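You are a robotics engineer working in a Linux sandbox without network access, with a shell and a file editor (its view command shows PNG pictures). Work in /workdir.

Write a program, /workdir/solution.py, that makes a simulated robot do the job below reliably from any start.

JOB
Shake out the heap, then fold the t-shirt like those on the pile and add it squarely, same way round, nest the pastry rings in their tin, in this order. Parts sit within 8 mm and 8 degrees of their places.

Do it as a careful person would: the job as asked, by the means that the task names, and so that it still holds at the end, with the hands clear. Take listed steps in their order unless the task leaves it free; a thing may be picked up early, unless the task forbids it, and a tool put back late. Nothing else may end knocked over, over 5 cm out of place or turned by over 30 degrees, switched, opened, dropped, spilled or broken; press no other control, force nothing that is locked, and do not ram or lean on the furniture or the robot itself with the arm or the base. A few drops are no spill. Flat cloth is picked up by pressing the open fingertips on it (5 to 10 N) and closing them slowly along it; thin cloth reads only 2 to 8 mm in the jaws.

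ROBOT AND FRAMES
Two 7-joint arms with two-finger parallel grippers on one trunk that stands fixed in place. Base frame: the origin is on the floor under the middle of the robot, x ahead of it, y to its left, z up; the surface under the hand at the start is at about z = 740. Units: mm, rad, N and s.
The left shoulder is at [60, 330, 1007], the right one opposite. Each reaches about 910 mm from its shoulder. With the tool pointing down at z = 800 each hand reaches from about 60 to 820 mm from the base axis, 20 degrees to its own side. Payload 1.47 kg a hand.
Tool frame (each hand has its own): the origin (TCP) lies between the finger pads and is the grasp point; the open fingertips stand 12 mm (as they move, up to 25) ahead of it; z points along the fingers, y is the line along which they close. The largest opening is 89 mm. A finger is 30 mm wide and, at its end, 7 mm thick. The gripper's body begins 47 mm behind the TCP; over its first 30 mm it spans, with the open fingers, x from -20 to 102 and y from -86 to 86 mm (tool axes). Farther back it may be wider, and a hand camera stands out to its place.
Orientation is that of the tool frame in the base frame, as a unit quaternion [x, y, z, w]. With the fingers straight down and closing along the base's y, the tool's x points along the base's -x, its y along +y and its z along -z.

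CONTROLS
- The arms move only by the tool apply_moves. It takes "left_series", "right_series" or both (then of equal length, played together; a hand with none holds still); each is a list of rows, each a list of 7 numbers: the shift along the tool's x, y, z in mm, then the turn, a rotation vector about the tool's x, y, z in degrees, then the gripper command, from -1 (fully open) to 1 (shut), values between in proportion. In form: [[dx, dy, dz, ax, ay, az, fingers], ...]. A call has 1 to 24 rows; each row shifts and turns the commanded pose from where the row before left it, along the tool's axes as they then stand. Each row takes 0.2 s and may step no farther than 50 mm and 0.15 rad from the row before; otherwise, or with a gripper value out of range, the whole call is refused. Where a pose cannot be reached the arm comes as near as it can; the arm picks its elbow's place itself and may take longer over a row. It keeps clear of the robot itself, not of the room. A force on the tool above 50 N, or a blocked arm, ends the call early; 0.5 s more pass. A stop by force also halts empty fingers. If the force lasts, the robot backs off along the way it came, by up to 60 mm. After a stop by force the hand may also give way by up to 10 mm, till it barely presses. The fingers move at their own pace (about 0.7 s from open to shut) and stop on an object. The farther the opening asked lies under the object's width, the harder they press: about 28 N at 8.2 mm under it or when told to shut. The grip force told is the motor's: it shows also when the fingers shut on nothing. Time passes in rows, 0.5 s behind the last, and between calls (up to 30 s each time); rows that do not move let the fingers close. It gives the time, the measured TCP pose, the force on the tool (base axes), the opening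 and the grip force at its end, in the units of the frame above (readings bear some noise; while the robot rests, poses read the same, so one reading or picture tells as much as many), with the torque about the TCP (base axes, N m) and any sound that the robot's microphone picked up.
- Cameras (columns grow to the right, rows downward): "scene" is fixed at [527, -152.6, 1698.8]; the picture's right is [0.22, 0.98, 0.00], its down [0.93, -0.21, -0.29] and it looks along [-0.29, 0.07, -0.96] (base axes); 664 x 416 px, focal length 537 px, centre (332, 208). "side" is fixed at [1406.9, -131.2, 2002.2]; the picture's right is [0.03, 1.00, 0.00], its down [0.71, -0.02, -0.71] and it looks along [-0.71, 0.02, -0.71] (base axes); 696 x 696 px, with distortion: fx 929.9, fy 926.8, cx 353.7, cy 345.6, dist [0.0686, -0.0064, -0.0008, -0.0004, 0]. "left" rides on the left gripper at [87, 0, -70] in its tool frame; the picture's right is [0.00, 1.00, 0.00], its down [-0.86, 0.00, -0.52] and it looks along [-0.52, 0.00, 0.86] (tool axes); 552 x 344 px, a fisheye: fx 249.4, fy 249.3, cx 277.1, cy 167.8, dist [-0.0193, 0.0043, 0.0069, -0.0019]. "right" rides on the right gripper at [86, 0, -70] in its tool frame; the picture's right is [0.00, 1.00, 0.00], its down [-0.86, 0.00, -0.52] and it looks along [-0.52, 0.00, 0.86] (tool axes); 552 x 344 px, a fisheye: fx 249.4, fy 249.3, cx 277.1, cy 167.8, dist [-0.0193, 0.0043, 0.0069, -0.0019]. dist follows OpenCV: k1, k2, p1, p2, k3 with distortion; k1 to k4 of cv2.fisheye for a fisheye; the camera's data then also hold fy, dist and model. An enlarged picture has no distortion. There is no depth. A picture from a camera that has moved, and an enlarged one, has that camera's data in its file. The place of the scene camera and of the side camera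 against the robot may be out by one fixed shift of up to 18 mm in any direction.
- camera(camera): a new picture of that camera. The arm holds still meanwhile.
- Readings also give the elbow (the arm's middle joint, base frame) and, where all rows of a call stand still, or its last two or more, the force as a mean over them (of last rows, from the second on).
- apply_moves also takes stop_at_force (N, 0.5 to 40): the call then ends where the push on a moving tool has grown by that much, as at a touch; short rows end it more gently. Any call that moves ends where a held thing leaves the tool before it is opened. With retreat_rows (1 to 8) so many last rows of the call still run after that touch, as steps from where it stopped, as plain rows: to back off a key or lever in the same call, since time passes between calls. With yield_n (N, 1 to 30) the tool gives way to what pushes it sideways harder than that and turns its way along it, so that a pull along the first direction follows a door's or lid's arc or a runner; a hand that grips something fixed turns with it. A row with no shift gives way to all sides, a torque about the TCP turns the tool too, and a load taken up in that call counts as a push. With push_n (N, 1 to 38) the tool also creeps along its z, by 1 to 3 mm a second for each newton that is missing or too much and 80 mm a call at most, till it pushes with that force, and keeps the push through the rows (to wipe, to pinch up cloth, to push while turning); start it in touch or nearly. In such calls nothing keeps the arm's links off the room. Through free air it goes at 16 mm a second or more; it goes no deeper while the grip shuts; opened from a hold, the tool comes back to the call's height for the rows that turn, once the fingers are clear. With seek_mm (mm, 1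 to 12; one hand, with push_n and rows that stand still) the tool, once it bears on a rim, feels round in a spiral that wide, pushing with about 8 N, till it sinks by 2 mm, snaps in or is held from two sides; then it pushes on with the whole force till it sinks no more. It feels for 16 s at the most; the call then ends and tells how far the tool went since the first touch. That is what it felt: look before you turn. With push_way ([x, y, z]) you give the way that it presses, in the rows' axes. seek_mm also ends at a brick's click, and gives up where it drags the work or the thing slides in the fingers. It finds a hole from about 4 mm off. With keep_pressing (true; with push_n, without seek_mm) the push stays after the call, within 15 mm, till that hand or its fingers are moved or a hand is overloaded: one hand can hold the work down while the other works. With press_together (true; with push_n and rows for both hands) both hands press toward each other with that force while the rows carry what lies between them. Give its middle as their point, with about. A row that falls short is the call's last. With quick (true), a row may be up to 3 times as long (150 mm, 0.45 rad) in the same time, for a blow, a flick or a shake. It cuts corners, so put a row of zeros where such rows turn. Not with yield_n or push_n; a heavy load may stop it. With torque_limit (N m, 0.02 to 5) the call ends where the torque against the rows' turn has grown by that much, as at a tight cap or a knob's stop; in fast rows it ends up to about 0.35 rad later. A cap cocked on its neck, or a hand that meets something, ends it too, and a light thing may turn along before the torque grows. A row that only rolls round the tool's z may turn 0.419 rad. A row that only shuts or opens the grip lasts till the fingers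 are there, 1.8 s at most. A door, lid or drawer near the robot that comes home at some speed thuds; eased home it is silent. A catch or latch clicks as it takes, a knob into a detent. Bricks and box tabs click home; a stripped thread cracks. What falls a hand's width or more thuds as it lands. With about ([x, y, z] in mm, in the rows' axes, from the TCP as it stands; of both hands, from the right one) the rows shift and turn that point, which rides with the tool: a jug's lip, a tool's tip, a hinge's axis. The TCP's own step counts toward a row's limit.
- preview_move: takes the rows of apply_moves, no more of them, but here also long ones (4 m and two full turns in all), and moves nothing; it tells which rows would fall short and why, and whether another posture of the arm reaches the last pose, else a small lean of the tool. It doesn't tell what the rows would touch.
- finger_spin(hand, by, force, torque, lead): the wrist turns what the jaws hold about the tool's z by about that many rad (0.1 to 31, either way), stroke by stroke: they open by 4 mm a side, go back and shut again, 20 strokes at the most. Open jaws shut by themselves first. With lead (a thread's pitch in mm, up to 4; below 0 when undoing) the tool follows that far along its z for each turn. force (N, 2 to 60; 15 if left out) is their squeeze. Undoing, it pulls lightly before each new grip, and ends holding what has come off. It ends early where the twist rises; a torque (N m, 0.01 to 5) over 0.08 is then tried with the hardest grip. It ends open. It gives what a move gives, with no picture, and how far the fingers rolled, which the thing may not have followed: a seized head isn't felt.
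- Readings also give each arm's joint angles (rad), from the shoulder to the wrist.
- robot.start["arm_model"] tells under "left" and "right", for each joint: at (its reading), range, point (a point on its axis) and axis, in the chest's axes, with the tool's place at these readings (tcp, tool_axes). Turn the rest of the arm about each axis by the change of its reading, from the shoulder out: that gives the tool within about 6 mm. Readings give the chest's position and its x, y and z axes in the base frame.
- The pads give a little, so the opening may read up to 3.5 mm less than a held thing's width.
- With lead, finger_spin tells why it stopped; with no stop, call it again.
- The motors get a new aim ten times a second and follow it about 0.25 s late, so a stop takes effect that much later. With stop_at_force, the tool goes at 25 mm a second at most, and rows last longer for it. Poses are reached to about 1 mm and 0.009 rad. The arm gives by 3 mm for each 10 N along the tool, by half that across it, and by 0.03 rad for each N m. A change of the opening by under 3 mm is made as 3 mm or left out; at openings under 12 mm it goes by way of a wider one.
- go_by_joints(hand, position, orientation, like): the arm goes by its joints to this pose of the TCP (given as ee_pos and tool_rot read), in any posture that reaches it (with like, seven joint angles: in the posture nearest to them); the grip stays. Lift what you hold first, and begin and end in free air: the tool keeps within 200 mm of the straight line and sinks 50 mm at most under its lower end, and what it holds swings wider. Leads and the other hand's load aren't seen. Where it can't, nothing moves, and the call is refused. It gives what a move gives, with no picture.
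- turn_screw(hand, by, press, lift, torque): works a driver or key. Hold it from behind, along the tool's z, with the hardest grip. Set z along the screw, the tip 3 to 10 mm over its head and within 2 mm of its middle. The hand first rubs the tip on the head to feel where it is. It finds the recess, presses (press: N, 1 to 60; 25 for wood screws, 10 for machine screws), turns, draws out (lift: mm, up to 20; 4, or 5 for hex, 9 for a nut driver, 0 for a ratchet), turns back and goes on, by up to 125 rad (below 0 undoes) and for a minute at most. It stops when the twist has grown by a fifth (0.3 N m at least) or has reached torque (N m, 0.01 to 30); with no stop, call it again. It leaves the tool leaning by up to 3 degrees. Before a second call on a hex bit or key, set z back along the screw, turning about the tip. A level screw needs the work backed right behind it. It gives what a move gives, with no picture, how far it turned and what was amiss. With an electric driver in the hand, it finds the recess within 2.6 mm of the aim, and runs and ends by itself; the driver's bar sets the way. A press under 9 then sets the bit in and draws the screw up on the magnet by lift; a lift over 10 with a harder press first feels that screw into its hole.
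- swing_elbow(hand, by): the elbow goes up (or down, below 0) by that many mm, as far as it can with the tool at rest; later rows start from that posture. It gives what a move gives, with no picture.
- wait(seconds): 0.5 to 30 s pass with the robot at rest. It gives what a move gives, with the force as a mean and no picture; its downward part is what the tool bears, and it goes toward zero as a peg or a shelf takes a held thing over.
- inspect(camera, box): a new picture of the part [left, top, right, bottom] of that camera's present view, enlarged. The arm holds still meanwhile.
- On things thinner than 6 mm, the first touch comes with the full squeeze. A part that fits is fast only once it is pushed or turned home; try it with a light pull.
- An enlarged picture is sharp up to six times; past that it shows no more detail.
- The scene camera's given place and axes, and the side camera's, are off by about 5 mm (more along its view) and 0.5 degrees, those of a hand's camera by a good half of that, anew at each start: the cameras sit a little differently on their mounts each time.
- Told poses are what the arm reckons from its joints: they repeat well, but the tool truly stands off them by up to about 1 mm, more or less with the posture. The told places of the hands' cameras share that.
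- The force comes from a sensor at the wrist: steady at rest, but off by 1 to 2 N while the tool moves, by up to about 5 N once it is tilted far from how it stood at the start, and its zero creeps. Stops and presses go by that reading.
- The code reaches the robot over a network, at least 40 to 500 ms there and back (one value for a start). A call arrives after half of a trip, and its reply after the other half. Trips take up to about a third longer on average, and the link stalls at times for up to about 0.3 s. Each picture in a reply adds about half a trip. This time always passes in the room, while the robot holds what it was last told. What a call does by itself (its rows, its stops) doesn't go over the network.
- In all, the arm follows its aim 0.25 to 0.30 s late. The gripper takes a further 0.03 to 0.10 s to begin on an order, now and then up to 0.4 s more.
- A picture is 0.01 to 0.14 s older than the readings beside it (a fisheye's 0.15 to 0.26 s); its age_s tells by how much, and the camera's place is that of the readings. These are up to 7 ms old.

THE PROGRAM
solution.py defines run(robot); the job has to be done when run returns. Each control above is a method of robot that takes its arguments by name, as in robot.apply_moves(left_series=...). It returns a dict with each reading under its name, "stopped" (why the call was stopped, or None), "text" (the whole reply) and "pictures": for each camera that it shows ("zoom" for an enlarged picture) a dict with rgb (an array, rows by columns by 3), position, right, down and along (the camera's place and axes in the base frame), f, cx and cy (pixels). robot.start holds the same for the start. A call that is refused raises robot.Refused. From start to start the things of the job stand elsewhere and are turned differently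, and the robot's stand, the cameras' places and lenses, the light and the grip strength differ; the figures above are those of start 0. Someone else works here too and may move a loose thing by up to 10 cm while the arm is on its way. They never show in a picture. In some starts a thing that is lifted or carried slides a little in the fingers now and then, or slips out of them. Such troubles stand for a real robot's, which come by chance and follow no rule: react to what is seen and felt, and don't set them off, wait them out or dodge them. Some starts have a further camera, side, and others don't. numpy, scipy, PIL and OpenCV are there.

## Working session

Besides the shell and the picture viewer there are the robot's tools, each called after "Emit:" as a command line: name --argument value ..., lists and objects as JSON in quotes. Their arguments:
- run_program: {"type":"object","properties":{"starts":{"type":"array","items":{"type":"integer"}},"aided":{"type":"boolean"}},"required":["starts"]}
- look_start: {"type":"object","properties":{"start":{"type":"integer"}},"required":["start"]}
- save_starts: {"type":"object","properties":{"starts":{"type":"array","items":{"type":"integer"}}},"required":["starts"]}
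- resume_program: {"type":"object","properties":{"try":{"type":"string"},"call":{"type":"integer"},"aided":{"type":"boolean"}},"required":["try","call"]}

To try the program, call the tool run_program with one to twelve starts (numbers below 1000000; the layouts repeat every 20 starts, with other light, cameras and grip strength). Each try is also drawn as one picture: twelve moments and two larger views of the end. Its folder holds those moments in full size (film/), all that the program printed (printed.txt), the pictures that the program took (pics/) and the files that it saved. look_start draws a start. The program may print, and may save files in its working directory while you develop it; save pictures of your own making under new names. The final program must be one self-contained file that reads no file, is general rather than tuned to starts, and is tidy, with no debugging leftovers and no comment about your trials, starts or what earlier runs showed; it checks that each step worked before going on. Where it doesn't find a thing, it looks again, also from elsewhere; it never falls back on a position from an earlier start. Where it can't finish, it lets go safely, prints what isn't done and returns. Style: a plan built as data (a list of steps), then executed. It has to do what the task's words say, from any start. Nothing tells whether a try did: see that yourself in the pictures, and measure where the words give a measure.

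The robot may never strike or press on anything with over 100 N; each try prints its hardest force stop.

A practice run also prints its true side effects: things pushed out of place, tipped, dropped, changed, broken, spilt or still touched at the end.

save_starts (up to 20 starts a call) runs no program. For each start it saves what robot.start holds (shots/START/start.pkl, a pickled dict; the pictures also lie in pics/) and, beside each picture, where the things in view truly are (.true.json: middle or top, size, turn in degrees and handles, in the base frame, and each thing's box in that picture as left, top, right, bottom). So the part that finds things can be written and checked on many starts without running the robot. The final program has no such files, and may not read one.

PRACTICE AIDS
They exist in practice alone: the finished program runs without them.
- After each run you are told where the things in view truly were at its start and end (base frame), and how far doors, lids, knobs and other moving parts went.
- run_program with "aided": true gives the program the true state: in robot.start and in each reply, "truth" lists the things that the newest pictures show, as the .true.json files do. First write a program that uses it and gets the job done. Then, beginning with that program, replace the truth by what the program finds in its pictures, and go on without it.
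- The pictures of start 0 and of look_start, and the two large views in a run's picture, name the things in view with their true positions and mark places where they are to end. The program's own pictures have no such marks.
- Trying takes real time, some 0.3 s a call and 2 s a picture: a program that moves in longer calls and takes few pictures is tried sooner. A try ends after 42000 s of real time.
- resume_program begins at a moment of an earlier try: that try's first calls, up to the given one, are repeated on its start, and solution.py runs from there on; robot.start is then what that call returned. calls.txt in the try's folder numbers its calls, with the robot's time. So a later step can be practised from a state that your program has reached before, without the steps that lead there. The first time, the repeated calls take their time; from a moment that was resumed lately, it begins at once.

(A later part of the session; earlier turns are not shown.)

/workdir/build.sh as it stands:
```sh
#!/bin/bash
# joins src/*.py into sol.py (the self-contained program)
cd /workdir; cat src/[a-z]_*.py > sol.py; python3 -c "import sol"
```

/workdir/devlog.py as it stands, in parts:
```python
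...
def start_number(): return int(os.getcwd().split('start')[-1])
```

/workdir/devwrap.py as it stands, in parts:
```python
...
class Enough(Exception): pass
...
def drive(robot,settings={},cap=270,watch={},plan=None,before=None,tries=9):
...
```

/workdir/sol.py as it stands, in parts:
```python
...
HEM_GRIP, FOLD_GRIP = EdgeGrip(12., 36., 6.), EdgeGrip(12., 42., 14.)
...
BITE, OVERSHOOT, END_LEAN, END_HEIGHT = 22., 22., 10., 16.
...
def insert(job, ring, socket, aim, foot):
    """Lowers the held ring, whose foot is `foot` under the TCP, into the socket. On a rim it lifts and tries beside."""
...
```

```bash
cd /workdir; cat src/c_shirt.py
```

```text
class Stopped(Exception):
    """A move or a grip did not come off."""


Grip = namedtuple('Grip', 'xy spin inward tip', defaults=[(0., 0.)])


def shaking(places, way):
    return [{**{hand: to(place + k * np.array(way, float)) for hand, place in places.items()}, 'step': 140}
            for k in (1, -1, 1, -1, 0)]


class Job:
    """The robot and what it has seen so far."""

    def __init__(self, robot):
        self.arms = Arms(robot)
        self.pile = self.pile_size = self.cloth = self.shirt = self.folded = self.dropped_at = None
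        self.span, self.face_up = 0., False
        self.tin = self.socket = self.side_error = self.depth_error = None
        self.rings, self.mistaken, self.nested, self.overviews = {}, {}, [], []

    def go(self, *legs, **options):
        """Moves, and says so if the hands did not get there."""
        if not self.arms.move(*legs, **options):
            raise Stopped(self.arms.read['stopped'] or 'a pose is out of reach')

    def park(self):
        """Brings the hands up and out of each other's way, one after the other."""
        for hand in HANDS:
            place = self.arms.place(hand)
            if place[2] < 880:
                self.arms.move({hand: to(at(place, 900), lean=(0, 0))}, step=BRISK)
        for hand in HANDS:
            if not self.holds(hand) and (not self.arms.move({hand: PARKED[hand]}, step=FAST) or self.arms.askew(hand)):
                self.arms.take_posture(hand, PARKED[hand])

    def picture_from(self, hand, goal, first=()):
        if not self.arms.move(*first, {hand: goal}, step=FAST):
            self.park()
            self.arms.move({hand: goal}, step=FAST)
        if self.arms.askew(hand) or length(self.arms.place(hand) - goal[:3]) > 18:
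            self.arms.take_posture(hand, goal)
        return self.arms.call('inspect', camera=hand, box=[147, 3, 407, 263])['pictures']['zoom']

    def look_at_cloth(self, hand=RIGHT, first=(), over=(450, -350), height=560, z=TABLE + 4):
        for xy, height in ((over, height), ((380, -280), 600), ((500, -400), 600)):
            view = TopView(self.picture_from(hand, viewpoint(xy, height, 0. if hand == RIGHT else -55.), first), z)
            found = view.patches(view.hidden_by(self.pile.corners(self.pile_size + 22), PILE_TOP))
            if found:
                self.cloth = found[0]
                return self.cloth
            first = ()
        raise Stopped('the t-shirt is not to be seen')

    def let_go_and_look(self, hands, stroke=(0., 0.), **where):
        """Opens the hands, takes them away and looks at the cloth."""
        away = {LEFT: PARKED[LEFT], RIGHT: to([450, -420, 1000])}
        return self.look_at_cloth(first=self.letting_go(hands, stroke=stroke) + [{hand: away[hand] for hand in hands}], **where)

    def look_at_pile(self, over, height, first=()):
        """Finds the pile: the patch that shows its print and fills its rectangle."""
        for shift in ((0, 0), (60, -60), (-60, 60)):
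            xy = np.add(over, shift)
            view = TopView(self.picture_from(LEFT, viewpoint(xy, height, outward(LEFT, xy)), first), PILE_TOP - 10)
            for patch in view.patches():
                frame, size = patch.box()
                if patch.face_up and patch.area > .83 * size.prod() and abs(size - FOLDED).max() < 32:
                    self.pile, self.pile_size = frame, size
                    return
            first = ()
        raise Stopped('the pile is not to be seen')

    def clear_of_pile(self, margin):
        """The y that leaves this margin to the right of the pile."""
        return self.pile.corners(self.pile_size)[:, 1].min() - margin

    def holds(self, *hands):
        return all(.7 < self.arms.opening(hand) < 26 and self.arms.pose[hand][6] < 1 for hand in hands)

    def check_hold(self, *hands):
        if not self.holds(*hands):
            raise Stopped('the cloth slipped out')

    def tip(self, hand):
        return self.arms.place(hand) + TIP * self.arms.frame(hand).apply(UP)

    def tips_apart(self):
        return length(self.tip(LEFT) - self.tip(RIGHT))

    def pinch(self, grips, gap, hover):
        """Presses the open fingertips on the cloth and closes them along it."""
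        arms, over, down = self.arms, {}, {}
        for hand, (xy, spin, _, tip) in grips.items():
            needed = lean_needed(hand, at(xy, TABLE + TIP))
            lean = np.clip(1.1 * needed / (unit(spin) @ unit(outward(hand, xy))), -40, 40) if needed else 0.
            height = max(hover, 22. * (xy[1] < AREA_Y[0] + 25)) + 15 * abs(np.sin(np.radians(lean)))
            over[hand] = fingertips(at(xy, TABLE + height + 45), spin, lean * unit(spin) + tip, gap)
            down[hand] = fingertips(at(xy, TABLE + height), spin, lean * unit(spin) + tip)
        self.go(over, {**down, 'step': 35}, step=FAST)
        start = {hand: arms.pose[hand][:3].copy() for hand in grips}
        wait = 6 + int(max(start[hand][2] - TABLE - TIP - 8 for hand in grips) / 3.2)
        legs = [{**{hand: to() for hand in grips}, 'rows': int(np.clip(wait, 6, 10))}]
        for n, narrower in enumerate([*np.arange(gap - 5, 11, -5.), 0, 0, 0]):
            legs.append({hand: to(start[hand] + at(unit(grip.spin), 0) * 1.4 * (1 - n % 2), gap=narrower)
                         for hand, grip in grips.items()})
        arms.move(*legs, push_n=8)

    def pick_up(self, grips, gap, hover=8.):
        """Pinches until each hand has cloth; a hand that missed tries again farther in."""
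        for attempt in range(3):
            self.pinch(grips, gap + 6 * attempt, hover)
            grips = {hand: grip._replace(xy=grip.xy + 6 * grip.inward) for hand, grip in grips.items() if not self.holds(hand)}
            if not grips:
                return
            self.go({hand: to(self.arms.place(hand) + 30 * UP, gap=gap) for hand in grips})
        raise Stopped('the fingers closed on nothing')

    def free_points(self, hand):
        """The cloth that this hand can pinch without touching anything else."""
        points = self.cloth.points
        free = ((points[:, 0] > AREA_X[0]) & (points[:, 0] < AREA_X[1]) & (points[:, 1] > AREA_Y[0] - 15)
                & (points[:, 1] < AREA_Y[1]) & (np.linalg.norm(points - SHOULDER[hand][:2], axis=1) < 825)
                & (np.linalg.norm(points - SHOULDER[hand][:2], axis=1) > 215))
        if not free.any():
            raise Stopped('the cloth lies out of reach')
        return points[free]

    def farthest(self, hand, origin):
        points = self.free_points(hand)
        return points[np.argmax(np.linalg.norm(points - origin, axis=1))]

    def pick_corners(self, corners):
        grips = {}
        for hand, corner in corners.items():
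            points = self.free_points(hand)
            corner = points[np.argmin(np.linalg.norm(points - corner, axis=1))]
            inward, out = self.cloth.inward(corner), outward(hand, corner)
            spin = out if lean_needed(hand, at(corner, TABLE + TIP)) else wrap(bearing(inward), out, 180)
            grips[hand] = Grip(corner + 22 * inward, spin, inward)
        self.pick_up(grips, 38, 12)

    def pick_up_end(self, frame, grip):
        """Takes the folded shirt by the two corners at the end away from its collar. Returns their middle and span."""
        end = self.cloth.ends(frame, 0, 40)[0]
        left, right = (self.cloth.flank(frame, side, end + np.arange(20, 51, 10)).mean() for side in (1, -1))
        span, spin, lean, grips = max(left + right - 38, CLOSEST_SPAN), frame.heading + 90, grip.lean * frame.ahead, {}
        for hand in HANDS:
            out = (left - right - SIDE[hand] * span) / 2
            edge = self.cloth.ends(frame, out + 8 * SIDE[hand], 12)[0]
            grips[hand] = Grip(frame.world(edge + grip.inset, out), spin, frame.ahead, lean)

        def beside(hand, shift):
            return fingertips(at(grips[hand].xy + shift, 890), spin, lean, grip.gap)
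        self.go({LEFT: beside(LEFT, (-20, 220))}, step=FAST)
        self.arms.take_posture(RIGHT, beside(RIGHT, (0, -30)))
        self.pick_up({RIGHT: grips[RIGHT]}, grip.gap, 14 + grip.lean / 2)
        self.go({RIGHT: fingertips(self.tip(RIGHT) + 9 * UP, spin, lean - SPLAY * frame.left)}, {LEFT: beside(LEFT, (-20, 70)), 'step': BRISK})
        self.pick_up({LEFT: grips[LEFT]}, grip.gap, 14 + grip.lean / 2)
        return (self.tip(LEFT) + self.tip(RIGHT))[:2] / 2, self.tips_apart() + 3

    def letting_go(self, hands, gap=32, stroke=(0., 0.)):
        """The legs that open these hands, stroke flat what they held, and lift them."""
        pose, stroke = self.arms.pose, at(stroke, 1.5)
        return [{**{hand: to(pose[hand][:3] + UP * 1.5, gap=gap) for hand in hands}, 'rows': 3},
                {**{hand: to(pose[hand][:3] + stroke, lean=pose[hand][4:6] + stroke[:2] / 4.7) for hand in hands}, 'step': 20},
                {**{hand: to(pose[hand][:3] + stroke + 70 * UP) for hand in hands}, 'step': 35}]

    def hang_and_lay(self, span, spins, hang, ends, start_y, widen=0.):
        """Lifts the shirt in both hands, shakes it, and lays it toward the robot till the hands are at `ends`.

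        `hang` is how far it hangs under them; `widen` is added to their span if the cloth is still slack."""
        def row(x, z):
            return {hand: np.array([x, start_y + SIDE[hand] * span / 2, z]) for hand in HANDS}
        start_x, start_z = ends[LEFT][0] + hang + 32, TABLE + TIP + hang - 4
        top = row(520, max(start_z + 50, 1220))
        now = {hand: self.arms.place(hand) for hand in HANDS}
        lifted = max(900., *(p[2] for p in now.values()))
        middle, was = at(sum(now.values()) / 2, 0), now[LEFT] - now[RIGHT]
        half_turned = at(unit((90 + wrap(bearing(was), 90)) / 2), 0) * min(span, length(was)) / 2
        halfway = {hand: (middle + at(sum(top.values()) / 2, 0)) / 2 + SIDE[hand] * half_turned + 1060 * UP for hand in HANDS}
        self.go({hand: to(at(.7 * now[hand] + .3 * halfway[hand], lifted)) for hand in HANDS}, {hand: to(halfway[hand]) for hand in HANDS},
                {hand: to(top[hand], spin, (0, 0)) for hand, spin in zip(HANDS, spins)}, *shaking(top, (45, 0, 0)),
                {**{hand: to(p) for hand, p in row(start_x, start_z).items()}, 'step': 60}, step=BRISK)
        self.check_hold(*HANDS)
        if self.arms.read['right_wrist_force'][1] - self.arms.read['left_wrist_force'][1] < 1.6:
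            span = min(WIDEST_SPAN, span + widen)
        self.go({LEFT: to(ends[LEFT]), RIGHT: to([ends[RIGHT][0], ends[LEFT][1] - span + 3, ends[RIGHT][1]])})
        self.check_hold(*HANDS)


def survey(job):
    job.arms.take_posture(RIGHT, viewpoint((450, -350), 560, 0.))
    job.arms.take_posture(LEFT, viewpoint((560, 0), 520, outward(LEFT, (560, 0))))
    job.look_at_pile((560, 0), 520)


def shake_heap(job):
    middle = job.look_at_cloth(first=[{LEFT: PARKED[LEFT]}], z=TABLE + 50).points.mean(0)
    for height in (93, 60, 35):
        job.go({RIGHT: to(at(middle, TABLE + 160), 0, (0, 0), FULL_GAP)}, {RIGHT: to(at(middle, TABLE + height)), 'step': 35},
               {RIGHT: to(gap=0)}, {RIGHT: to(), 'rows': 3}, step=FAST)
        if job.holds(RIGHT):
            break
    top, job.dropped_at = np.array([400, -250, 1150.]), np.array([440., -470.])
    job.go({RIGHT: to(at(middle, 980))}, {RIGHT: to(top)}, *shaking({RIGHT: top}, (0, 0, 50)),
           {RIGHT: to([340, -200, 1080]), 'step': 45}, {RIGHT: to(at(job.dropped_at, 775)), 'step': 48}, step=BRISK)


def take_a_corner(job):
    """The part that trails farthest behind a dragged shirt is one of its corners."""
    if any(job.holds(hand) for hand in HANDS) and job.dropped_at is None:
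        return
    cloth = job.look_at_cloth(first=job.letting_go(HANDS, 50) + [{LEFT: PARKED[LEFT]}])
    corner = job.farthest(RIGHT, cloth.points.mean(0) if job.dropped_at is None else job.dropped_at)
    job.dropped_at = None
    hand = LEFT if length(corner - SHOULDER[LEFT][:2]) < 825 else RIGHT
    job.go({OTHER[hand]: PARKED[OTHER[hand]]}, step=FAST)
    job.pick_corners({hand: corner})


def take_the_far_corner(job):
    holder = LEFT if job.holds(LEFT) else RIGHT
    free = OTHER[holder]
    top, start, end = {LEFT: ([480, -290, 1320.], [545, -355, 1265], [250, -150, 930]),
                       RIGHT: ([480, -330, 1320.], [560, -215, 1265], [260, -500, 900])}[holder]
    if length(job.arms.place(free) - PARKED[free][:3]) > 30:
        job.go(*job.letting_go([free]), {free: PARKED[free]}, step=FAST)
    place = job.arms.place(holder)
    job.go({holder: to(at(place, max(place[2], 900)))}, {holder: to(top, PARKED[holder][3], (0, 0))},
           *shaking({holder: np.array(top)}, (0, 0, 45)), {holder: to(start), 'step': 40}, {holder: to(end), 'step': 48}, step=BRISK)
    job.look_at_cloth(free, over=(490, -390) if free == RIGHT else (440, -240))
    job.pick_corners({free: job.farthest(free, end[:2])})
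    job.span = min(WIDEST_SPAN, job.tips_apart() + 35)


def spread_till_the_hem_shows(job):
    """Lays the shirt out from both hands, one of them taking the corner that hung lowest, till its hem lies open."""
    kept = 0
    for _ in range(6):
        job.hang_and_lay(job.span, (-55, 0), 355, {LEFT: (252, -150, 778), RIGHT: (262, 778)}, min(-330, -165 - job.span / 2), 22)
        left, right = (job.tip(hand)[:2] for hand in HANDS)
        cloth = job.let_go_and_look([RIGHT])
        job.shirt = shirt = Outline(cloth)
        if shirt.shows('hem', 1, -1) and (shirt.shows('side', 1) or shirt.shows('side', -1)):
            if shirt.heads(-90) and cloth.area > 95e3 and length(shirt.place(HEM_CORNER, -1) - left) < 60:
                return
            if shirt.heads(180) and cloth.area > 70e3 or shirt.heads(0) and cloth.area > 100e3:
                job.go(*job.letting_go([LEFT]), {LEFT: to([330, -90, 900])}, step=FAST)
                return
        points = job.free_points(RIGHT)
        lowest, kept = points[np.argmax(points @ unit(bearing(left - right) - 90))], kept + 1
        nearer_left = length(lowest - left) < length(lowest - right) - 30
        if (nearer_left or cloth.area < 55e3 or kept > 1) and length(lowest - SHOULDER[LEFT][:2]) < 830:
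            job.go(*job.letting_go([LEFT]), {LEFT: to([330, -90, 900])}, step=FAST)
            job.pick_corners({LEFT: lowest, RIGHT: cloth.corner(right, -90)})
            kept = 0
        else:
            job.pick_corners({RIGHT: lowest})
            if kept > 2:
                break
        job.span = min(WIDEST_SPAN, job.tips_apart() + 28)
    job.go(*job.letting_go([LEFT]), {LEFT: PARKED[LEFT]}, step=FAST)
    raise Stopped('the hem does not show')


def lay_flat(job):
    """Takes the hem by its corners and lays the shirt out, collar ahead."""
    frame = job.shirt.frame
    corners = [job.cloth.corner(job.shirt.place(HEM_CORNER, side), frame.heading + 135 * side) for side in (1, -1)]
    left, right = sorted(corners, key=lambda xy: xy @ unit(-45))
    across, grips = (left - right) / length(left - right), {}
    turn = wrap(90 - bearing(across))
    for hand, corner in zip(HANDS, (left, right)):
        if not job.holds(hand):
            spin = wrap(frame.heading + 90, outward(hand, corner) - 45 - turn / 2, 180)
            grips[hand] = Grip(corner + 11 * frame.ahead - 19 * SIDE[hand] * across, spin, frame.ahead)
    job.pick_up(grips, 32)
    span = job.tips_apart() + 16
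    job.hang_and_lay(span, [wrap(90, job.arms.pose[hand][3] + turn, 180) for hand in HANDS], 425,
                     {LEFT: (262, span / 2 - 328, 770), RIGHT: (262, 770)}, min(-335, job.clear_of_pile(170)), 10)
    cloth = job.let_go_and_look(HANDS, stroke=(-28., 0.))
    job.shirt, job.face_up = Outline(cloth), cloth.face_up
    if not (job.shirt.heads(0) and cloth.area > 105e3):
        raise Stopped('the t-shirt does not lie flat')


def flip_by_fold_line(job):
    """Lifts the shirt along the line of its left fold and lays it over, across the table, that side folded on top."""
    cloth, frame = job.cloth, job.shirt.frame
    local = frame.local(cloth.points)
    local = local[(local[:, 1] > -10) & (local[:, 1] < 110)]
    at_hem = np.median(cloth.flank(frame, 1, np.arange(50, 130, 10))) - HEM_FLAP
    at_neck = np.clip(local[np.argmax(local @ [1, .25]), 1], 25, 70) + PAST_NECK
    ends = {LEFT: frame.world(cloth.ends(frame, at_hem)[0] + 21, at_hem),
            RIGHT: frame.world(cloth.ends(frame, at_neck, 3)[1] - 26, at_neck)}
    heading = bearing(ends[RIGHT] - ends[LEFT])
    job.go({LEFT: to(at(ends[LEFT] + [0, 110], 850), heading, (0, 0)), RIGHT: to(at(ends[RIGHT], 900), heading, (0, 0))}, step=FAST)
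    job.pick_up({hand: Grip(xy, heading, SIDE[hand] * frame.ahead) for hand, xy in ends.items()}, FOLD_GAP)
    span = job.tips_apart() + 8
    job.hang_and_lay(span, (-90, -90), 335, {LEFT: (252, -176, 772), RIGHT: (266, 772)}, min(-178, job.clear_of_pile(8)) - span / 2)
    cloth = job.let_go_and_look(HANDS, over=(420, -360), height=520)
    job.shirt, job.face_up = Outline(cloth), cloth.face_up or not job.face_up


def near_fold(job):
    """How far the folded edge lies from the shirt's middle, at the hem and at the shoulder."""
    stations = np.arange(40., 371., 10.)
    slope, offset = straight_line(stations, job.cloth.flank(job.shirt.frame, -1, stations))
    return offset + slope * np.array([20., 380.])


def fold_first_side(job):
    """Each flip turns the shirt over and smooths its free side; the one that leaves it face down is the fold."""
    for _ in range(5):
        flip_by_fold_line(job)
        shirt = job.shirt
        if not (shirt.heads(-88) and job.cloth.area > 70e3):
            break
        at_hem, at_shoulder = near_fold(job)
        at_hem += np.median(job.cloth.flank(shirt.frame, 1, np.arange(20, 91, 10)))
        smooth = all(shirt.shows(part, 1) for part in ('hem', 'side', 'shoulder'))
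        if smooth and not job.face_up and 212 < at_hem < 268 and abs(at_shoulder - STRIP_WIDTH / 2) < 17:
            return
    raise Stopped('the first fold does not lie right')


def fold_second_side(job):
    """Turns the far side over, by its hem corner and its sleeve."""
    cloth, frame = job.cloth, job.shirt.frame
    near = near_fold(job)
    hem = frame.local(cloth.corner(job.shirt.place(HEM_CORNER, 1), frame.heading + 135))
    sleeve = frame.local(cloth.corner(job.shirt.place(SLEEVE_TIP, 1), frame.heading + 75))
    lines = min(HEM_WIDTH - near[0], hem[1] - 64), np.clip(STRIP_WIDTH - near[1], 86, 106)
    starts = {LEFT: hem + [20, -11], RIGHT: sleeve + [-6, -21]}
    job.go({LEFT: to(at(frame.world(*starts[LEFT]) + [-40, 60], 900), frame.heading, (0, 0))}, step=FAST)
    job.pick_up({hand: Grip(frame.world(*p), frame.heading, -frame.left) for hand, p in starts.items()}, 32)
    legs = [{} for _ in range(9)]
    for hand, (along, out) in starts.items():
        flap = out - np.interp(along, (20, 380), lines)
        for n, leg in enumerate(legs, 1):
            share = n / len(legs)
            xy = frame.world(along, out - (flap - FOLD_SLACK[hand] / 2) * (1 - np.cos(np.pi * share)))
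            height = TABLE + 4 + 14 * share + FOLD_RISE * (flap - FOLD_SLACK[hand] / 2) * np.sin(np.pi * share)
            leg[hand] = fingertips(at(xy, height), frame.heading, share * (30 if hand == LEFT else 8) * frame.left)
    job.go(*legs)
    job.check_hold(*HANDS)
    cloth = job.let_go_and_look(HANDS, -24 * frame.left, over=frame.world(215, 0) + [40, 0], height=470, z=TABLE + 9)
    stations = cloth.ends(frame, 0, 40)[0] + np.arange(20., 371., 10.)
    left, right = (cloth.flank(frame, side, stations) for side in (1, -1))
    slope, offset = straight_line(stations, (left - right) / 2)
    job.folded = Frame(frame.world(0, offset), frame.heading + np.degrees(np.arctan(slope)))
    if not (135 < np.median(left + right) < 210 and np.sort(left + right)[-3] < 222):
        raise Stopped('the second fold does not lie right')


def fold_in_half(job):
    """Draws the shirt to the left by its hem, within reach of both hands, and turns the hem over onto the chest."""
    cloth, frame = job.cloth, job.folded
    fold, collar = cloth.ends(frame, 0, 40)[0] + 8, cloth.ends(frame, 0, 75)[1]
    middle, span = job.pick_up_end(frame, HEM_GRIP)
    free = collar - frame.local(middle)[0] - HEM_GRIP.gap / 2
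    flap = free - FOLDED[0] - FOLD_LOSS

    def hands(ahead, height, leans):
        return abreast(frame.world(fold + ahead, 0), TABLE + height, frame.heading, span, leans)
    arc = [hands(flap * np.sin(angle), 22 + (flap - 28) * np.cos(angle), (30, -16 * angle)) for angle in np.radians(np.arange(0, 91, 15))]
    job.go(hands(-5, 60, (15, 6)), hands(FOLDED[0] - free + DRAG_SAG, DRAG_HEIGHT, (30, 6)), *arc, step=36)
    job.check_hold(*HANDS)
    cloth = job.let_go_and_look(HANDS, 24 * frame.ahead, over=frame.world(fold + 115, 0) + [30, 0], height=430, z=TABLE + 12)
    if abs(cloth.box()[1] - FOLDED).max() > 45:
        raise Stopped('the hem does not lie on the chest')


def add_to_pile(job):
    """Lifts the folded shirt by the corners of its fold, turns it, and lays it on the pile from the collar on."""
    cloth, frame = job.cloth, job.folded
    job.look_at_pile(job.pile.origin, 420)
    pile, size = job.pile, cloth.ends(frame, 0, 75)[1] - cloth.ends(frame, 0, 40)[0]
    middle, span = job.pick_up_end(frame, FOLD_GRIP)
    hang, end = size - BITE, BITE - size / 2
    far, high, back = pile.world(end + hang + OVERSHOOT, 0), PILE_TOP + hang + 30, wrap(pile.heading + 180, frame.heading - 90)
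    lifted = middle + 30 * frame.ahead
    carry = [abreast(lifted + share ** 1.3 * (far - lifted), high, np.interp(share, (0, .75), (frame.heading, back)), span,
                     (np.interp(share, (0, .6, 1), (30, 0, -22)), np.interp(share, (0, 1), (0, -22))), (9, 19))
             for share in np.linspace(0, 1, 9)]
    job.go(abreast(lifted, TABLE + 90, frame.heading, span, (25, 10)), *carry, step=40)
    job.check_hold(*HANDS)
    job.go(abreast(far, PILE_TOP + hang - 8, back, span, (-22, -22), (9, 19)),
           abreast(pile.world(end, 0), PILE_TOP + END_HEIGHT, back, span, (-END_LEAN, -END_LEAN), (9, 17)), step=28)
    job.check_hold(*HANDS)
    job.picture_from(LEFT, viewpoint(pile.origin, 420, outward(LEFT, pile.origin)),
                     job.letting_go(HANDS, 28, -32 * pile.ahead) + [{RIGHT: PARKED[RIGHT]}])
```

```bash
cd /workdir; cat src/d_rings.py src/z_plan.py; cat devwrap.py; cat wrap012.py wrap015.py
```

```text
def finger_reach(gap):
    """How far the fingertips stand ahead of the TCP."""
    return TIP - 12 * (gap / FULL_GAP) ** 2.5


def hover(job, goal):
    """Brings the left hand over the rings to a pose just above them."""
    arms = job.arms
    if arms.askew(LEFT):
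        job.go({LEFT: to(at(arms.place(LEFT), 930))}, step=BRISK)
        arms.take_posture(LEFT, np.r_[at(goal, 930), goal[3:]])
    level = np.clip(arms.place(LEFT)[2], max(goal[2], 830), 870)
    job.go({LEFT: np.r_[at(goal, level), goal[3:]]}, {LEFT: goal}, step=BRISK)


def close_picture(job):
    return job.arms.call('inspect', camera=LEFT, box=[137, 20, 417, 300])['pictures']['zoom']


def locate(job, rim, xy, spin):
    """Where a rim lies that is expected at xy, seen from just above it; None if it is not there."""
    hover(job, to(at(xy, rim.top + 58), spin, (0, 0), rim.diameter + 16))
    edges = Edges(close_picture(job), xy, rim.top + job.depth_error, rim.diameter / 2 + 16, .25)
    found, score = edges.rim(rim)
    if score > .5 if rim is TIN else score > .66 and not edges.is_blue(found, rim):
        return found - job.side_error @ axes(spin)


def find_rings(job):
    """Finds the tin and, largest first, the rings that stand outside it."""
    job.go({RIGHT: PARKED[RIGHT]}, step=FAST)
    wanted, job.rings, job.overviews, job.tin, job.socket = RINGS[len(job.nested):], {}, [], None, None
    for xy, height in (((380, 40), 460), ((410, -110), 460), ((340, 110), 400)):
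        lift = {LEFT: to(at(job.arms.place(LEFT), max(job.arms.place(LEFT)[2], 900)))}
        job.overviews.append(job.picture_from(LEFT, viewpoint(xy, height, outward(LEFT, xy)), [lift]))
        edges = Edges(job.overviews[-1], (400., -30.), RINGS[0].top, 300, 1.)
        if job.tin is None:
            place, score = edges.tin()
            if score < .45:
                continue
            job.tin = place
        for ring in (ring for ring in wanted if ring not in job.rings):
            place, score = edges.rim(ring, bare_table(job, edges))
            if score > .62 and length(place - job.mistaken.get(ring, np.inf)) > 15:
                job.rings[ring] = place
        if len(job.rings) == len(wanted):
            break
    if job.tin is None:
        raise Stopped('the tin is not to be seen')


def obstacles(job):
    """The tin, the standing rings and the near end of the pile, each as a middle and a radius."""
    corners = job.pile.corners(job.pile_size - 40)
    return ([(place, rim.diameter / 2) for rim, place in [(TIN, job.tin), *job.rings.items()]]
            + [(place, 20.) for a, b in ((0, 2), (2, 3), (3, 1)) for place in np.linspace(corners[a], corners[b], 7)])


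def bare_table(job, edges):
    return (edges.xy[..., 0] > AREA_X[0] + 6) & ~np.any([edges.within(radius + 9, place) for place, radius in obstacles(job)], 0)


def room(job, places, but=None):
    return min(np.linalg.norm(places - place, axis=-1).min() - radius for place, radius in obstacles(job) if place is not but)


def gauge_camera(job):
    """Looks at one ring from opposite sides: its size and its two places tell how the camera sits on the hand."""
    if job.side_error is not None:
        return
    if not job.rings:
        raise Stopped('no ring is to be seen')
    (ring, xy), pictures = max(job.rings.items(), key=lambda item: item[0].diameter), []
    spins = outward(LEFT, xy) + np.array([-90., 90.])
    for spin in spins:
        hover(job, to(at(xy, ring.top + 58), spin, (0, 0), ring.diameter + 16))
        pictures.append(close_picture(job))
    fits = {depth: [Edges(picture, xy, ring.top + depth, 50, .25).rim(ring) for picture in pictures] for depth in np.arange(-15., 12., 1.5)}
    depth = max(fits, key=lambda depth: sum(score for _, score in fits[depth]))
    (first, _), (second, _) = fits[depth]
    if min(score for _, score in fits[depth]) < .66 or length(first - second) > 24:
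        raise Stopped('the ring does not show from both sides')
    job.depth_error, job.side_error = depth, axes(spins[0]) @ (first - second) / 2


def holds_ring(job, ring):
    return -4.5 < job.arms.opening(LEFT) - ring.diameter < 3


def lower(job, goal, pace, *first):
    """Goes down gently. Tells whether the way was free."""
    return job.arms.move(*first, {LEFT: goal, 'step': pace}, stop_at_force=3)


def open_and_lift(job, by=6):
    place = job.arms.place(LEFT)
    job.go({LEFT: to(gap=min(job.arms.opening(LEFT) + by, FULL_GAP))}, {LEFT: to(), 'rows': 2},
           {LEFT: to(at(place, max(place[2] + 10, 835)))})


def set_aside(job, lean):
    """Sets what the left hand holds down on a free part of the table, the fingers leaning by so much."""
    spot, spin = max(np.array([(330., -240.), (410., -240.)]), key=lambda xy: min(room(job, xy), 95)), -125.
    job.go({LEFT: to(job.arms.place(LEFT) + 60 * UP)}, {LEFT: fingertips(at(spot, 830), spin, lean * unit(spin))})
    lower(job, fingertips(at(spot, TABLE + 12), spin, lean * unit(spin)), 4.)
    open_and_lift(job, 22)


def find_lying(job, ring):
    """The middle and the axis of a ring that lies on its side, or None."""
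    def fit(picture, xy, reach, step):
        edges = Edges(picture, xy, TABLE + ring.diameter / 2, reach + 40, 1.)
        return edges.lying(ring, step, bare_table(job, edges) & edges.within(reach, xy))
    tiles = [(x, y) for x in range(260, 560, 90) for y in range(-210, 190, 90)]
    afar = max((fit(picture, xy, 64, 15) for picture in job.overviews[:2] for xy in tiles), key=score_of)
    if score_of(afar) > .33:
        spin = wrap(afar[2], outward(LEFT, afar[0]), 180)
        close = fit(job.picture_from(LEFT, viewpoint(afar[0] + 70 * unit(spin), 270, spin)), afar[0], 24, 4)
        xy, score, axis = max(afar, close, key=score_of)
        if score > .45:
            return xy - job.side_error @ axes(spin), axis


def find_leaning(job, ring):
    """The middle and the direction of tilt of a ring that has come down on the tin or against it."""
    spin = outward(LEFT, job.tin)
    edges = Edges(job.picture_from(LEFT, viewpoint(job.tin, 300, spin)), job.tin, TABLE + 42, 120, .7)
    others = np.any([edges.within(other.diameter / 2, place) for other, place in job.rings.items()], 0)
    xy, _, axis = edges.tilted(ring, edges.within(85, job.tin) & ~others)
    return xy - job.side_error @ axes(spin), axis


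def recover(job, ring, socket):
    """Stands up a ring that lies on its side or leans on the tin."""
    lying = find_lying(job, ring)
    xy, axis = lying or find_leaning(job, ring)
    spin = wrap(axis, outward(LEFT, xy), 180)
    if lying:
        tips, lean = at(xy, TABLE + max(ring.diameter / 2 - 5, 7.5)), -8 * unit(spin)
    else:
        tips, lean = at(xy, 4 + (socket.top if length(xy - job.tin) < 46 else TIN.top)), (0, 0)
    sides = xy + np.outer((1, -1), unit(spin + 90)) * ring.diameter / 2
    gap = min(ring.diameter + np.clip(2 * (room(job, sides) - 12), 20, 40), FULL_GAP)
    job.mistaken.clear()
    hover(job, fingertips(at(tips, 825), spin, lean, gap))
    if lower(job, fingertips(tips, spin, lean), 4.) or job.tip(LEFT)[2] < tips[2] + 5:
        job.go({LEFT: to(gap=11)}, {LEFT: to(), 'rows': 2})
        if job.arms.opening(LEFT) > 15:
            return set_aside(job, 62. if lying else 0.)
    open_and_lift(job)


def take_ring(job, ring):
    """Grips a standing ring by its top, the fingers turned away from its neighbours. Returns where it stood."""
    xy = job.rings[ring]
    fingers = np.array([(along, side * (ring.diameter / 2 + 16)) for along in (-15, 0, 15) for side in (1, -1)])
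    spin = max(outward(LEFT, xy) + np.arange(-90., 91., 10.),
               key=lambda spin: min(room(job, xy + fingers @ axes(spin), xy), 18) - abs(spin - outward(LEFT, xy)) / 40)
    xy = locate(job, ring, xy, spin)
    if xy is None:
        job.mistaken[ring] = job.rings[ring]
        raise Stopped('no ring stands where it was seen')
    grip = at(xy, ring.top - RING_GRIP + finger_reach(ring.diameter))
    if lower(job, to(grip), 5., {LEFT: to(grip + 22 * UP), 'step': 5.}):
        job.go({LEFT: to(grip, gap=ring.diameter - 9)}, {LEFT: to()})
        if holds_ring(job, ring):
            return xy
    open_and_lift(job)
    raise Stopped('the fingers did not get hold of the ring')


def insert(job, ring, socket, aim, foot):
    """Lowers the held ring, whose foot is `foot` under the TCP, into the socket. On a rim it lifts and tries beside."""
    arms, entry = job.arms, socket.top + foot
    home = max(TIN_FLOOR + 1 + foot, socket.top + 4.5 + finger_reach(ring.diameter))
    for shift in [np.zeros(2)] + [2.2 * unit(turn) for turn in (0, 180, 90, 270)] + [3.8 * unit(turn) for turn in range(0, 360, 45)]:
        xy, above = aim + shift @ axes(arms.pose[LEFT][3]), arms.place(LEFT)[2]
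        if shift.any():
            above = max(above, entry) + 4
            job.go({LEFT: to(at(arms.place(LEFT), above))}, {LEFT: to(at(xy, above))})
        if not holds_ring(job, ring):
            raise Stopped('the ring slipped out')
        if lower(job, to(at(xy, home)), 2., {LEFT: to(at(xy, min(above, entry + 6))), 'step': 5.}):
            return
        if arms.place(LEFT)[2] < entry - 9:
            return job.go({LEFT: to(arms.place(LEFT) + 2.5 * UP)})
    raise Stopped('the ring does not go in')


def carry_to_tin(job, ring, socket):
    arms, spin = job.arms, outward(LEFT, job.tin)
    stand = take_ring(job, ring)
    grip, taken_spin = arms.place(LEFT), arms.pose[LEFT][3]
    toward_middle = .7 * (job.tin - job.socket) / max(length(job.tin - job.socket), 3.)
    aim = job.socket + toward_middle - (stand - grip[:2]) @ unit(taken_spin) * unit(spin)
    level = grip[2] + NEST_TOP - TABLE + 9
    try:
        job.go({LEFT: to(at(grip, level))}, {LEFT: to(at(aim, level), spin)}, step=40)
        edges = Edges(close_picture(job), job.tin, TIN.top, 60, 1.)
        if score_of(edges.tin(edges.within(13, job.tin))) < .42:
            raise Stopped('the tin has moved')
        insert(job, ring, socket, aim, grip[2] - TABLE)
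    except Stopped:
        if holds_ring(job, ring):
            job.go({LEFT: to(at(arms.place(LEFT), level))}, {LEFT: to(at(grip, level), taken_spin)}, step=40)
            lower(job, to(grip), 4.)
        raise
    finally:
        open_and_lift(job)


def nest_ring(ring, job):
    """Puts a ring into the tin, or into the ring that went in before it, and looks whether it sits there."""
    if ring in job.nested:
        return
    socket, spin = job.nested[-1]._replace(top=NEST_TOP) if job.nested else TIN, outward(LEFT, job.tin)
    if ring in job.rings:
        if job.socket is None:
            job.socket = locate(job, socket, job.tin, spin)
            if job.socket is None:
                raise Stopped('the tin is no longer where it was')
            job.tin = job.socket
        carry_to_tin(job, ring, socket)
    job.socket = locate(job, ring._replace(top=NEST_TOP), job.tin, spin)
    if job.socket is None:
        if ring not in job.rings:
            recover(job, ring, socket)
        raise Stopped('the ring is not in the tin yet')
    job.nested.append(ring)
    job.rings.pop(ring, None)


Step = namedtuple('Step', 'name action fallback tries', defaults=[None, 1])


def build_plan():
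    """Each step names the one to go back to if it does not work, and how often it may be tried."""
    again, look = 'take a corner', 'find the tin and the rings'
    return [Step('find the pile', survey),
            Step('shake the heap', shake_heap, again, 2),
            Step(again, take_a_corner, again, 4),
            Step('take the far corner', take_the_far_corner, again, 4),
            Step('spread the t-shirt', spread_till_the_hem_shows, again, 3),
            Step('lay it flat', lay_flat, again, 3),
            Step('fold its first side', fold_first_side, again, 3),
            Step('fold its second side', fold_second_side, again, 3),
            Step('fold it in half', fold_in_half, again, 3),
            Step('add it to the pile', add_to_pile, again, 3),
            Step(look, find_rings, look, 2),
            Step('gauge the camera', gauge_camera, look, 3),
            *(Step(f'nest the {ring.diameter:.0f} mm ring', partial(nest_ring, ring), look, 8) for ring in RINGS)]


def execute(job, plan):
    """Runs the steps in turn, going back where one of them did not work. Returns what is left undone."""
    names, index, failures = [step.name for step in plan], 0, Counter()
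    while index < len(plan):
        step = plan[index]
        try:
            step.action(job)
            index += 1
        except Stopped as trouble:
            print(f'{step.name}: {trouble}')
            failures[step.name] += 1
            if failures[step.name] >= step.tries:
                break
            index = names.index(step.fallback)
    return names[index:]


def run(robot):
    undone = execute(Job(robot), build_plan())
    print('Not done: ' + ', '.join(undone) if undone else 'Done.')
"""development only: runs sol.py with logging, kept pictures and snapshots"""
import sys, pickle, copy, numpy as np, cv2
import sol, devlog
from devlog import log
from sol import *
class Enough(Exception): pass
class Keeper(devlog.Spy):
    def __init__(s,robot,cap):
        super().__init__(robot); s.kept=[]; s.tag=''; s.cap=cap; s.watch=()
    def store(s,tag,pic,r):
        p={k:v for k,v in pic.items() if k!='rgb'}; p['jpg']=cv2.imencode('.jpg',pic['rgb'][...,::-1],[1,93])[1].tobytes()
        s.kept.append((tag,p,copy.deepcopy(s.truth),s.n,s.t)); log('   KEEP',len(s.kept)-1,tag)
        pickle.dump(s.kept,open('keep.pkl','wb'))
    def __getattr__(s,name):
        g=super().__getattr__(name)
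        def f(**k):
            if s.t>s.cap: raise Enough()
            r=g(**k)
            if name=='inspect': s.store(s.tag,r['pictures']['zoom'],r)
            if name=='camera': s.store(s.tag,r['pictures'][k['camera']],r)
            if name=='apply_moves' and 'push_n' not in k and any(.7<r[h+'_opening']<20 and r[h+'_grasp_force']>5 for h in HANDS):
                for c in s.watch:
                    if c=='side' and c not in s.start['pictures']: c='scene'
                    if c in HANDS: s.camera(camera=c)
                    elif c in s.start['pictures']:
                        p={a:np.array(b) for a,b in s.start['pictures'][c].items() if a in('position','right','down','along','f','cx','cy')}
                        mid=(np.array(r['left_ee_pos'])+r['right_ee_pos'])/2; mid[2]=(mid[2]+760)/2
                        u=project(p,mid); h_,w_=s.start['pictures'][c]['rgb'].shape[:2]; w=min(p['f']*260/length(mid-p['position']),h_/2-3)
                        u=np.clip(u,w+1,[w_-w-1,h_-w-1])
                        s.inspect(camera=c,box=[int(u[0]-w),int(u[1]-w),int(u[0]+w),int(u[1]+w)])
            return r
        return f
def drive(robot,settings={},cap=270,watch={},plan=None,before=None,tries=9):
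    for k,v in settings.items(): setattr(sol,k,v)
    log('settings',settings)
    spy=Keeper(robot,cap)
    init=Outline.__init__
    def logged(self,patch):
        init(self,patch); log('   FIT',self.frame.origin,self.frame.heading,'area',patch.area,'print',patch.face_up,{p:[int(self.shows(p,k)) for k in (1,-1)] for p in SHIRT_PARTS})
    Outline.__init__=logged
    job=Job(spy); plan=plan or build_plan()
    if before: before(job)
    def wrapped(step):
        def act(job):
            spy.tag=getattr(step.action,'__name__','ring'+step.name[9:11]); spy.watch=watch.get(spy.tag,()); log('STEP',spy.tag,'call',spy.n,'t',spy.t)
            try: step.action(job)
            except Stopped as e: log('  STOPPED',e); raise
            finally:
                if 'ring' in spy.tag or 'gauge' in spy.tag: log('  RINGS',job.tin,job.socket,job.side_error,job.depth_error,{k.split()[0]:[int(x) for x in v['centre']]+[v['tilt'],int(v['yaw'])]*(v['tilt']>5) for k,v in spy.truth.items() if 'ring' in k})
                else: log('  folded',job.folded,'pile',job.pile,'span',job.span)
        return act
    rim=Edges.rim
    def rim_logged(self,r,allowed=True):
        out=rim(self,r,allowed)
        if spy.tag!='gauge_camera': log('   RIM',r.diameter,out[0],round(float(out[1]),2))
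        return out
    Edges.rim=rim_logged
    tin,lying=Edges.tin,Edges.lying
    tilted=Edges.tilted
    def tilted_logged(self,*a):
        out=tilted(self,*a); log('   TILTED',out[0],round(float(out[1]),2),out[2]); return out
    Edges.tilted=tilted_logged
    def tin_logged(self,*a):
        out=tin(self,*a); log('   TIN',out[0],round(float(out[1]),2)); return out
    def lying_logged(self,*a):
        out=lying(self,*a)
        if out[1]>.3: log('   LYING',out[0],round(float(out[1]),2),out[2],a[1])
        return out
    Edges.tin,Edges.lying=tin_logged,lying_logged
    try: print('undone',len(execute(job,[s._replace(action=wrapped(s),tries=min(s.tries,tries)) for s in plan])))
    except Enough: print('cap in',spy.tag)
    return job
import sys; sys.path.insert(0,'/workdir')
import devwrap, devlog
V={21:dict(),22:dict(SCOOP=(35.,38.,28.),HALF_GRIP=(20.,50.,0.)),23:dict(SCOOP=(55.,52.,35.),HALF_GRIP=(8.,44.,10.)),24:dict(SCOOP=(35.,60.,20.),OVERSHOOT=30.),
   25:dict(SCOOP=(55.,52.,35.),HALF_GRIP=(20.,50.,0.),FOLD_RISE=.7),26:dict(SCOOP=(35.,38.,28.),HALF_GRIP=(8.,44.,10.),END_LEAN=35.),27:dict(SCOOP=(25.,64.,8.),FOLD_RISE=.7)}
def run(robot):
    devwrap.drive(robot,dict(MOST_SETBACKS=2,**V[devlog.start_number()]),cap=270,
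                  watch=dict(fold_first_side=('side',),fold_second_side=('side',),fold_in_half=('right','side'),add_to_pile=('left','side')))
import sys; sys.path.insert(0,'/workdir')
import devwrap, devlog, sol, numpy as np
def run(robot):
    P=sol.build_plan(); rng=np.random.default_rng(devlog.start_number()); done=set()
    def before(job):
        call=job.arms.call; spy=job.arms.robot
        def c(name,**k):
            rows=k.get('left_series'); o=job.arms.opening('left')
            if name=='apply_moves' and rows and len(k)==1 and len(rows)>=4 and o>15 and job.arms.pose['left'][6]<o-5 and rows[-1][6]==rows[0][6] and rows[0][2]<-10 and spy.tag not in done:
                done.add(spy.tag)
                if rng.random()<.6:
                    n=len(rows)-int(rng.integers(1,min(4,len(rows)-1))); devlog.log('INJECT',n,len(rows))
                    for r in rows[n:]: r[6]=1-2*min(o+7,88)/88.7
            return call(name,**k)
        job.arms.call=c
    devwrap.drive(robot,cap=420,plan=P[:1]+P[10:],before=before)
```

```bash
cd /workdir; nproc; cat devlog.py; ./build.sh; cat dry.py | head -120
```

```text
2
"""development only: a robot wrapper that logs calls and keeps the truth"""
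import time, os, json, pickle, numpy as np
_L = None
def log(*a):
    global _L
    if _L is None: _L = open('log.txt', 'w')
    print(*[np.round(x, 1).tolist() if isinstance(x, (np.ndarray, np.floating, float)) else x for x in a], file=_L, flush=True)
class Spy:
    def __init__(s, robot):
        s.r = robot; s.start = robot.start; s.Refused = robot.Refused; s.n = 0; s.truth = {}; s.t = 0; s.keep(robot.start)
    def keep(s, r):
        for t in r.get('truth') or []:
            k = t['name']
            if k.startswith('folded'): k += ' top' if t['centre'][2] > 760 else ' low'
            s.truth[k] = t
    def __getattr__(s, name):
        f = getattr(s.r, name)
        def g(**k):
            if name == "preview_move": return f(**k)
            t0 = time.time(); s.n += 1
            r = f(**k); s.keep(r); s.t = r.get('time', s.t)
            opts = {a: b for a, b in k.items() if not a.endswith('series') and a not in ('orientation', 'like', 'position')}
            log('#%d %s %.0fs t=%s' % (s.n, name, time.time() - t0, s.t), opts, 'STOP ' + str(r['stopped']) if r['stopped'] else '')
            for h in ('left', 'right'):
                if h + '_series' in k or k.get('hand') == h:
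                    log('    ', h, len(k.get(h + '_series', [])), r[h + '_ee_pos'], 'F', r[h + '_wrist_force'], 'open', r[h + '_opening'], 'q', np.array(r[h + '_joint angles']))
            if 'short' in r.get('text', '') or r['stopped']: log('     text:', ' | '.join(l for l in r['text'].split('\n') if not l.startswith(('left_','right_','chest','time')))[:500])
            if name in ('camera', 'inspect'):
                t = s.truth.get('pink t-shirt')
                if t and r.get('truth'): log('     truth', json.dumps({a: b for a, b in t.items() if a not in ('name', 'box')}).replace('.0,', ',').replace('.0]', ']'))
            return r
        return g
def start_number(): return int(os.getcwd().split('start')[-1])
"""offline dry run of sol.py with made-up pictures"""
import sys, numpy as np, cv2, sol
from fake import Fake
from dev import truth
H=np.array([(0,159),(0,-159),(252,-159),(247,-202),(323,-240),(390,-122),(430,-50),(430,50),(390,122),(323,240),(247,202),(252,159)],float)
PR=np.array([(235,-40),(235,40),(320,25),(320,-25)],float)
def put(o,ang,H=H):
    u=sol.unit(ang); v=np.array([-u[1],u[0]]); return np.array(o)+H@np.array([u,v])
def rect(x0,x1,y0,y1): return np.array([[x0,y0],[x0,y1],[x1,y1],[x1,y0]],float)
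def dry(S,classA,verbose=True):
    f=Fake(S,None)
    t=[x for x in truth(S) if x['name'].startswith('folded') and x['centre'][2]>760]
    pc,ph=(np.array(t[0]['centre'][:2]),t[0].get('yaw',t[0].get('turn'))+90) if t else (np.array([620,0.]),0)
    flat=[put((248,-328),2)]+([] if classA else [put((248,-328),2,PR)])
    def cut(lo,hi,top=0):
        P=np.array([(0,0),(0,159),(252,159),(247,202),(323,240),(390,122),(404,97),(430,50),(419,0)],float)
        near=np.array([(0,0),(0,83),(404,97),(430,50),(419,0)],float)
        Q=np.vstack([P if hi>200 else near,near[::-1]*[1,-1]]); Q[:,0]=np.maximum(Q[:,0],top); return Q
    tl=np.array([(240,-150),(240,-585),(330,-600),(340,-527),(575,-527),(575,-209),(340,-209),(330,-140.)])
    seq=[[],[rect(440,540,-380,-280)],[np.array([[460,-490],[310,-260],[377,-230],[480,-350.]])],[np.array([[260,-150],[420,-380],[560,-380],[500,-250.]])],
         [np.array([(240,-150),(240,-585),(540,-440),(480,-300.)])],[tl],flat]
    o=(322,-148)
    if classA: seq+=[[put(o,-84,cut(0,300)),put(o,-84,PR)]]
    seq+=[[put(o,-84,cut(0,300))],[put(o,-84,cut(0,0))],[put(np.array(o)-195*sol.unit(-84),-84,cut(0,0,203))],[],[]]
    it=iter(seq)
    def pic(s,r):
        e=next(it); p=dict(position=np.array([470,-250,1500.]),right=np.array([0,-1.,0]),down=np.array([-1.,0,0]),along=np.array([0,0,-1.]),f=480,cx=276,cy=276)
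        im=np.full((552,552,3),180,np.uint8)
        for q,c,z in [(put(pc,ph,rect(-114,114,-94,94)),(160,85,110),782),(put(pc,ph,rect(-100,0,-35,35)),(220,220,220),782)]+[(q,c,744) for q,c in zip(e,[(160,85,110),(220,220,220)])]:
            cv2.fillPoly(im,[sol.project(p,np.c_[q,np.full(len(q),z)]).astype(np.int32)],c)
        p['rgb']=im; return p
    f.pic=pic; f.verbose=verbose
    plan=sol.build_plan()[:10]; job=sol.Job(f)
    call=job.arms.call
    def c(name,**k):
        r=call(name,**k)
        if verbose: print('  ',f.n,name,len(k.get('left_series',k.get('right_series',[]))),*[np.round(job.arms.place(h)).astype(int).tolist() for h in sol.HANDS],[round(job.arms.opening(h)) for h in sol.HANDS],'push' if 'push_n' in k else '',round(f.t))
        return r
    job.arms.call=c
    print(S,sol.execute(job,plan),f.t,f.n,job.folded)
if __name__=='__main__':
    dry(int(sys.argv[1]),int(sys.argv[2]),len(sys.argv)>3)
```

```bash
cd /workdir; python3 - <<'E'
import re
s=open('devwrap.py').read()
s=s.replace("if s.t>s.cap: raise Enough()","if s.t>s.cap+(400 if 'ring' in s.tag or 'gauge' in s.tag else 25 if s.tag in('fold_in_half','add_to_pile') else 0): raise Enough()")
open('devwrap.py','w').write(s)
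E
cat > wrap017.py <<'E'
import sys; sys.path.insert(0,'/workdir')
import devwrap, devlog, sol, wrap015
G=sol.EdgeGrip
V={52:dict(),53:dict(FOLD_GRIP=G(10.,36.,10.),END_HEIGHT=10.),54:dict(FOLD_GRIP=G(14.,48.,15.),END_HEIGHT=22.),55:dict(FOLD_GRIP=G(8.,40.,22.)),
   56:dict(END_HEIGHT=10.),57:dict(FOLD_GRIP=G(14.,48.,15.)),58:dict(FOLD_GRIP=G(10.,36.,10.))}
def run(robot):
    n=devlog.start_number()
    if n not in V: return wrap015.run(robot)
    devwrap.drive(robot,V[n],cap=300,watch=dict(fold_in_half=('side',),add_to_pile=('left','side')))
E
sed -i 's/cap=420/cap=20/' wrap015.py
cp wrap017.py solution.py; python3 dry.py 3 0; python3 dry.py 5 1; python3 -c "import wrap017"
```

```text
  call 38 clear [20, 26, 34] ((20, 'wrist', 'upper'), 1)
  call 39 clear [34, 34, 34, 34, 34, 34, 34, 34, 34, 34, 34, 34, 34] ((34, 'wrist', 'upper'), 1)
  call 40 clear [17, 2, 22, 58, 104, 120, 145, 166, 166, 168, 174, 188, 196, 180, 196, 180, 188, 194, 201, 207] ((2, 'wrist', 'fore'), 2)
  call 55 clear [10, 21, 25] ((10, 'wrist', 'fore'), 1)
  call 56 clear [25, 25, 25, 25, 25, 25, 25, 25, 23, 25, 23, 25, 23, 25, 23] ((23, 'cam', 'links'), 9)
  call 57 clear [25, 27, 27, 27, 27, 28, 28, 28, 29, 30, 31, 32, 33, 34, 36, 37, 39, 42, 46] ((25, 'cam', 'links'), 1)
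  call 57 J6 [np.float64(0.14), np.float64(1.1)]
  call 58 clear [43, 40, 38, 38, 38, 38, 38, 85, 151, 222, 298, 218, 151, 110] ((38, 'cam', 'links'), 3)
  call 58 J6 [np.float64(0.1), np.float64(1.14)]
  call 66 clear [108, 125, 140, 82, 41] ((41, 'cam', 'wrist'), 5)
  call 67 clear [23, 24, 24] ((23, 'wrist', 'fore'), 1)
  call 68 clear [24, 24, 24, 24, 24, 24, 24, 24, 24, 23, 24, 23, 24, 23, 24, 23, 24, 23] ((23, 'cam', 'links'), 10)
  call 69 clear [24, 27, 28, 30, 31, 34, 37, 35, 35, 36, 34, 34, 35, 34, 33, 35, 33, 33, 34, 33, 33, 34, 33, 32] ((24, 'cam', 'links'), 1)
  call 70 clear [33, 33, 33, 32, 32] ((32, 'cam', 'body'), 4)
  call 71 clear [32, 32, 31, 31, 31, 31, 31, 30, 30, 30, 30, 29, 29] ((29, 'cam', 'body'), 12)
  call 72 clear [29, 29, 29, 29, 29, 29, 29, 108, 193, 288, 388, 419, 449, 448, 445] ((29, 'cam', 'body'), 1)
3 [] 168.60000000000005 73 Frame(origin=array([ 323.70954561, -147.07626345]), heading=np.float64(-83.9541560503469))
  call 38 clear [20, 26, 34] ((20, 'wrist', 'upper'), 1)
  call 39 clear [34, 34, 34, 34, 34, 34, 34, 34, 34, 34, 34, 34, 34] ((34, 'wrist', 'upper'), 1)
  call 40 clear [17, 1, 19, 55, 99, 115, 143, 161, 161, 163, 171, 183, 192, 174, 192, 174, 183, 190, 197, 204] ((1, 'wrist', 'fore'), 2)
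  call 62 clear [10, 21, 25] ((10, 'wrist', 'fore'), 1)
  call 63 clear [25, 25, 25, 25, 25, 25, 25, 25, 23, 25, 23, 25, 23, 25, 23] ((23, 'cam', 'links'), 9)
  call 64 clear [25, 27, 27, 27, 27, 28, 28, 28, 29, 30, 31, 32, 33, 34, 36, 37, 39, 42, 46] ((25, 'cam', 'links'), 1)
  call 64 J6 [np.float64(0.14), np.float64(1.1)]
  call 65 clear [43, 40, 38, 38, 38, 38, 38, 85, 151, 222, 298, 218, 151, 110] ((38, 'cam', 'links'), 3)
  call 65 J6 [np.float64(0.1), np.float64(1.14)]
  call 73 clear [108, 125, 140, 82, 41] ((41, 'cam', 'wrist'), 5)
  call 74 clear [23, 24, 24] ((23, 'wrist', 'fore'), 1)
  call 75 clear [24, 24, 24, 24, 24, 24, 24, 24, 24, 23, 24, 23, 24, 23, 24, 23, 24, 23] ((23, 'cam', 'links'), 10)
  call 76 clear [24, 27, 28, 30, 31, 34, 37, 35, 36, 34, 35, 34, 35, 33, 34, 33, 34, 33, 33, 33, 33, 32, 32] ((24, 'cam', 'links'), 1)
  call 77 clear [32, 32, 31, 31, 31, 31, 31, 30, 30, 30, 30, 29, 29] ((29, 'cam', 'body'), 12)
  call 78 clear [29, 29, 29, 29, 29, 29, 29, 99, 191, 297, 357, 390, 415] ((29, 'cam', 'body'), 1)
5 [] 183.50000000000009 79 Frame(origin=array([ 323.70954561, -147.07626345]), heading=np.float64(-83.9541560503469))
```

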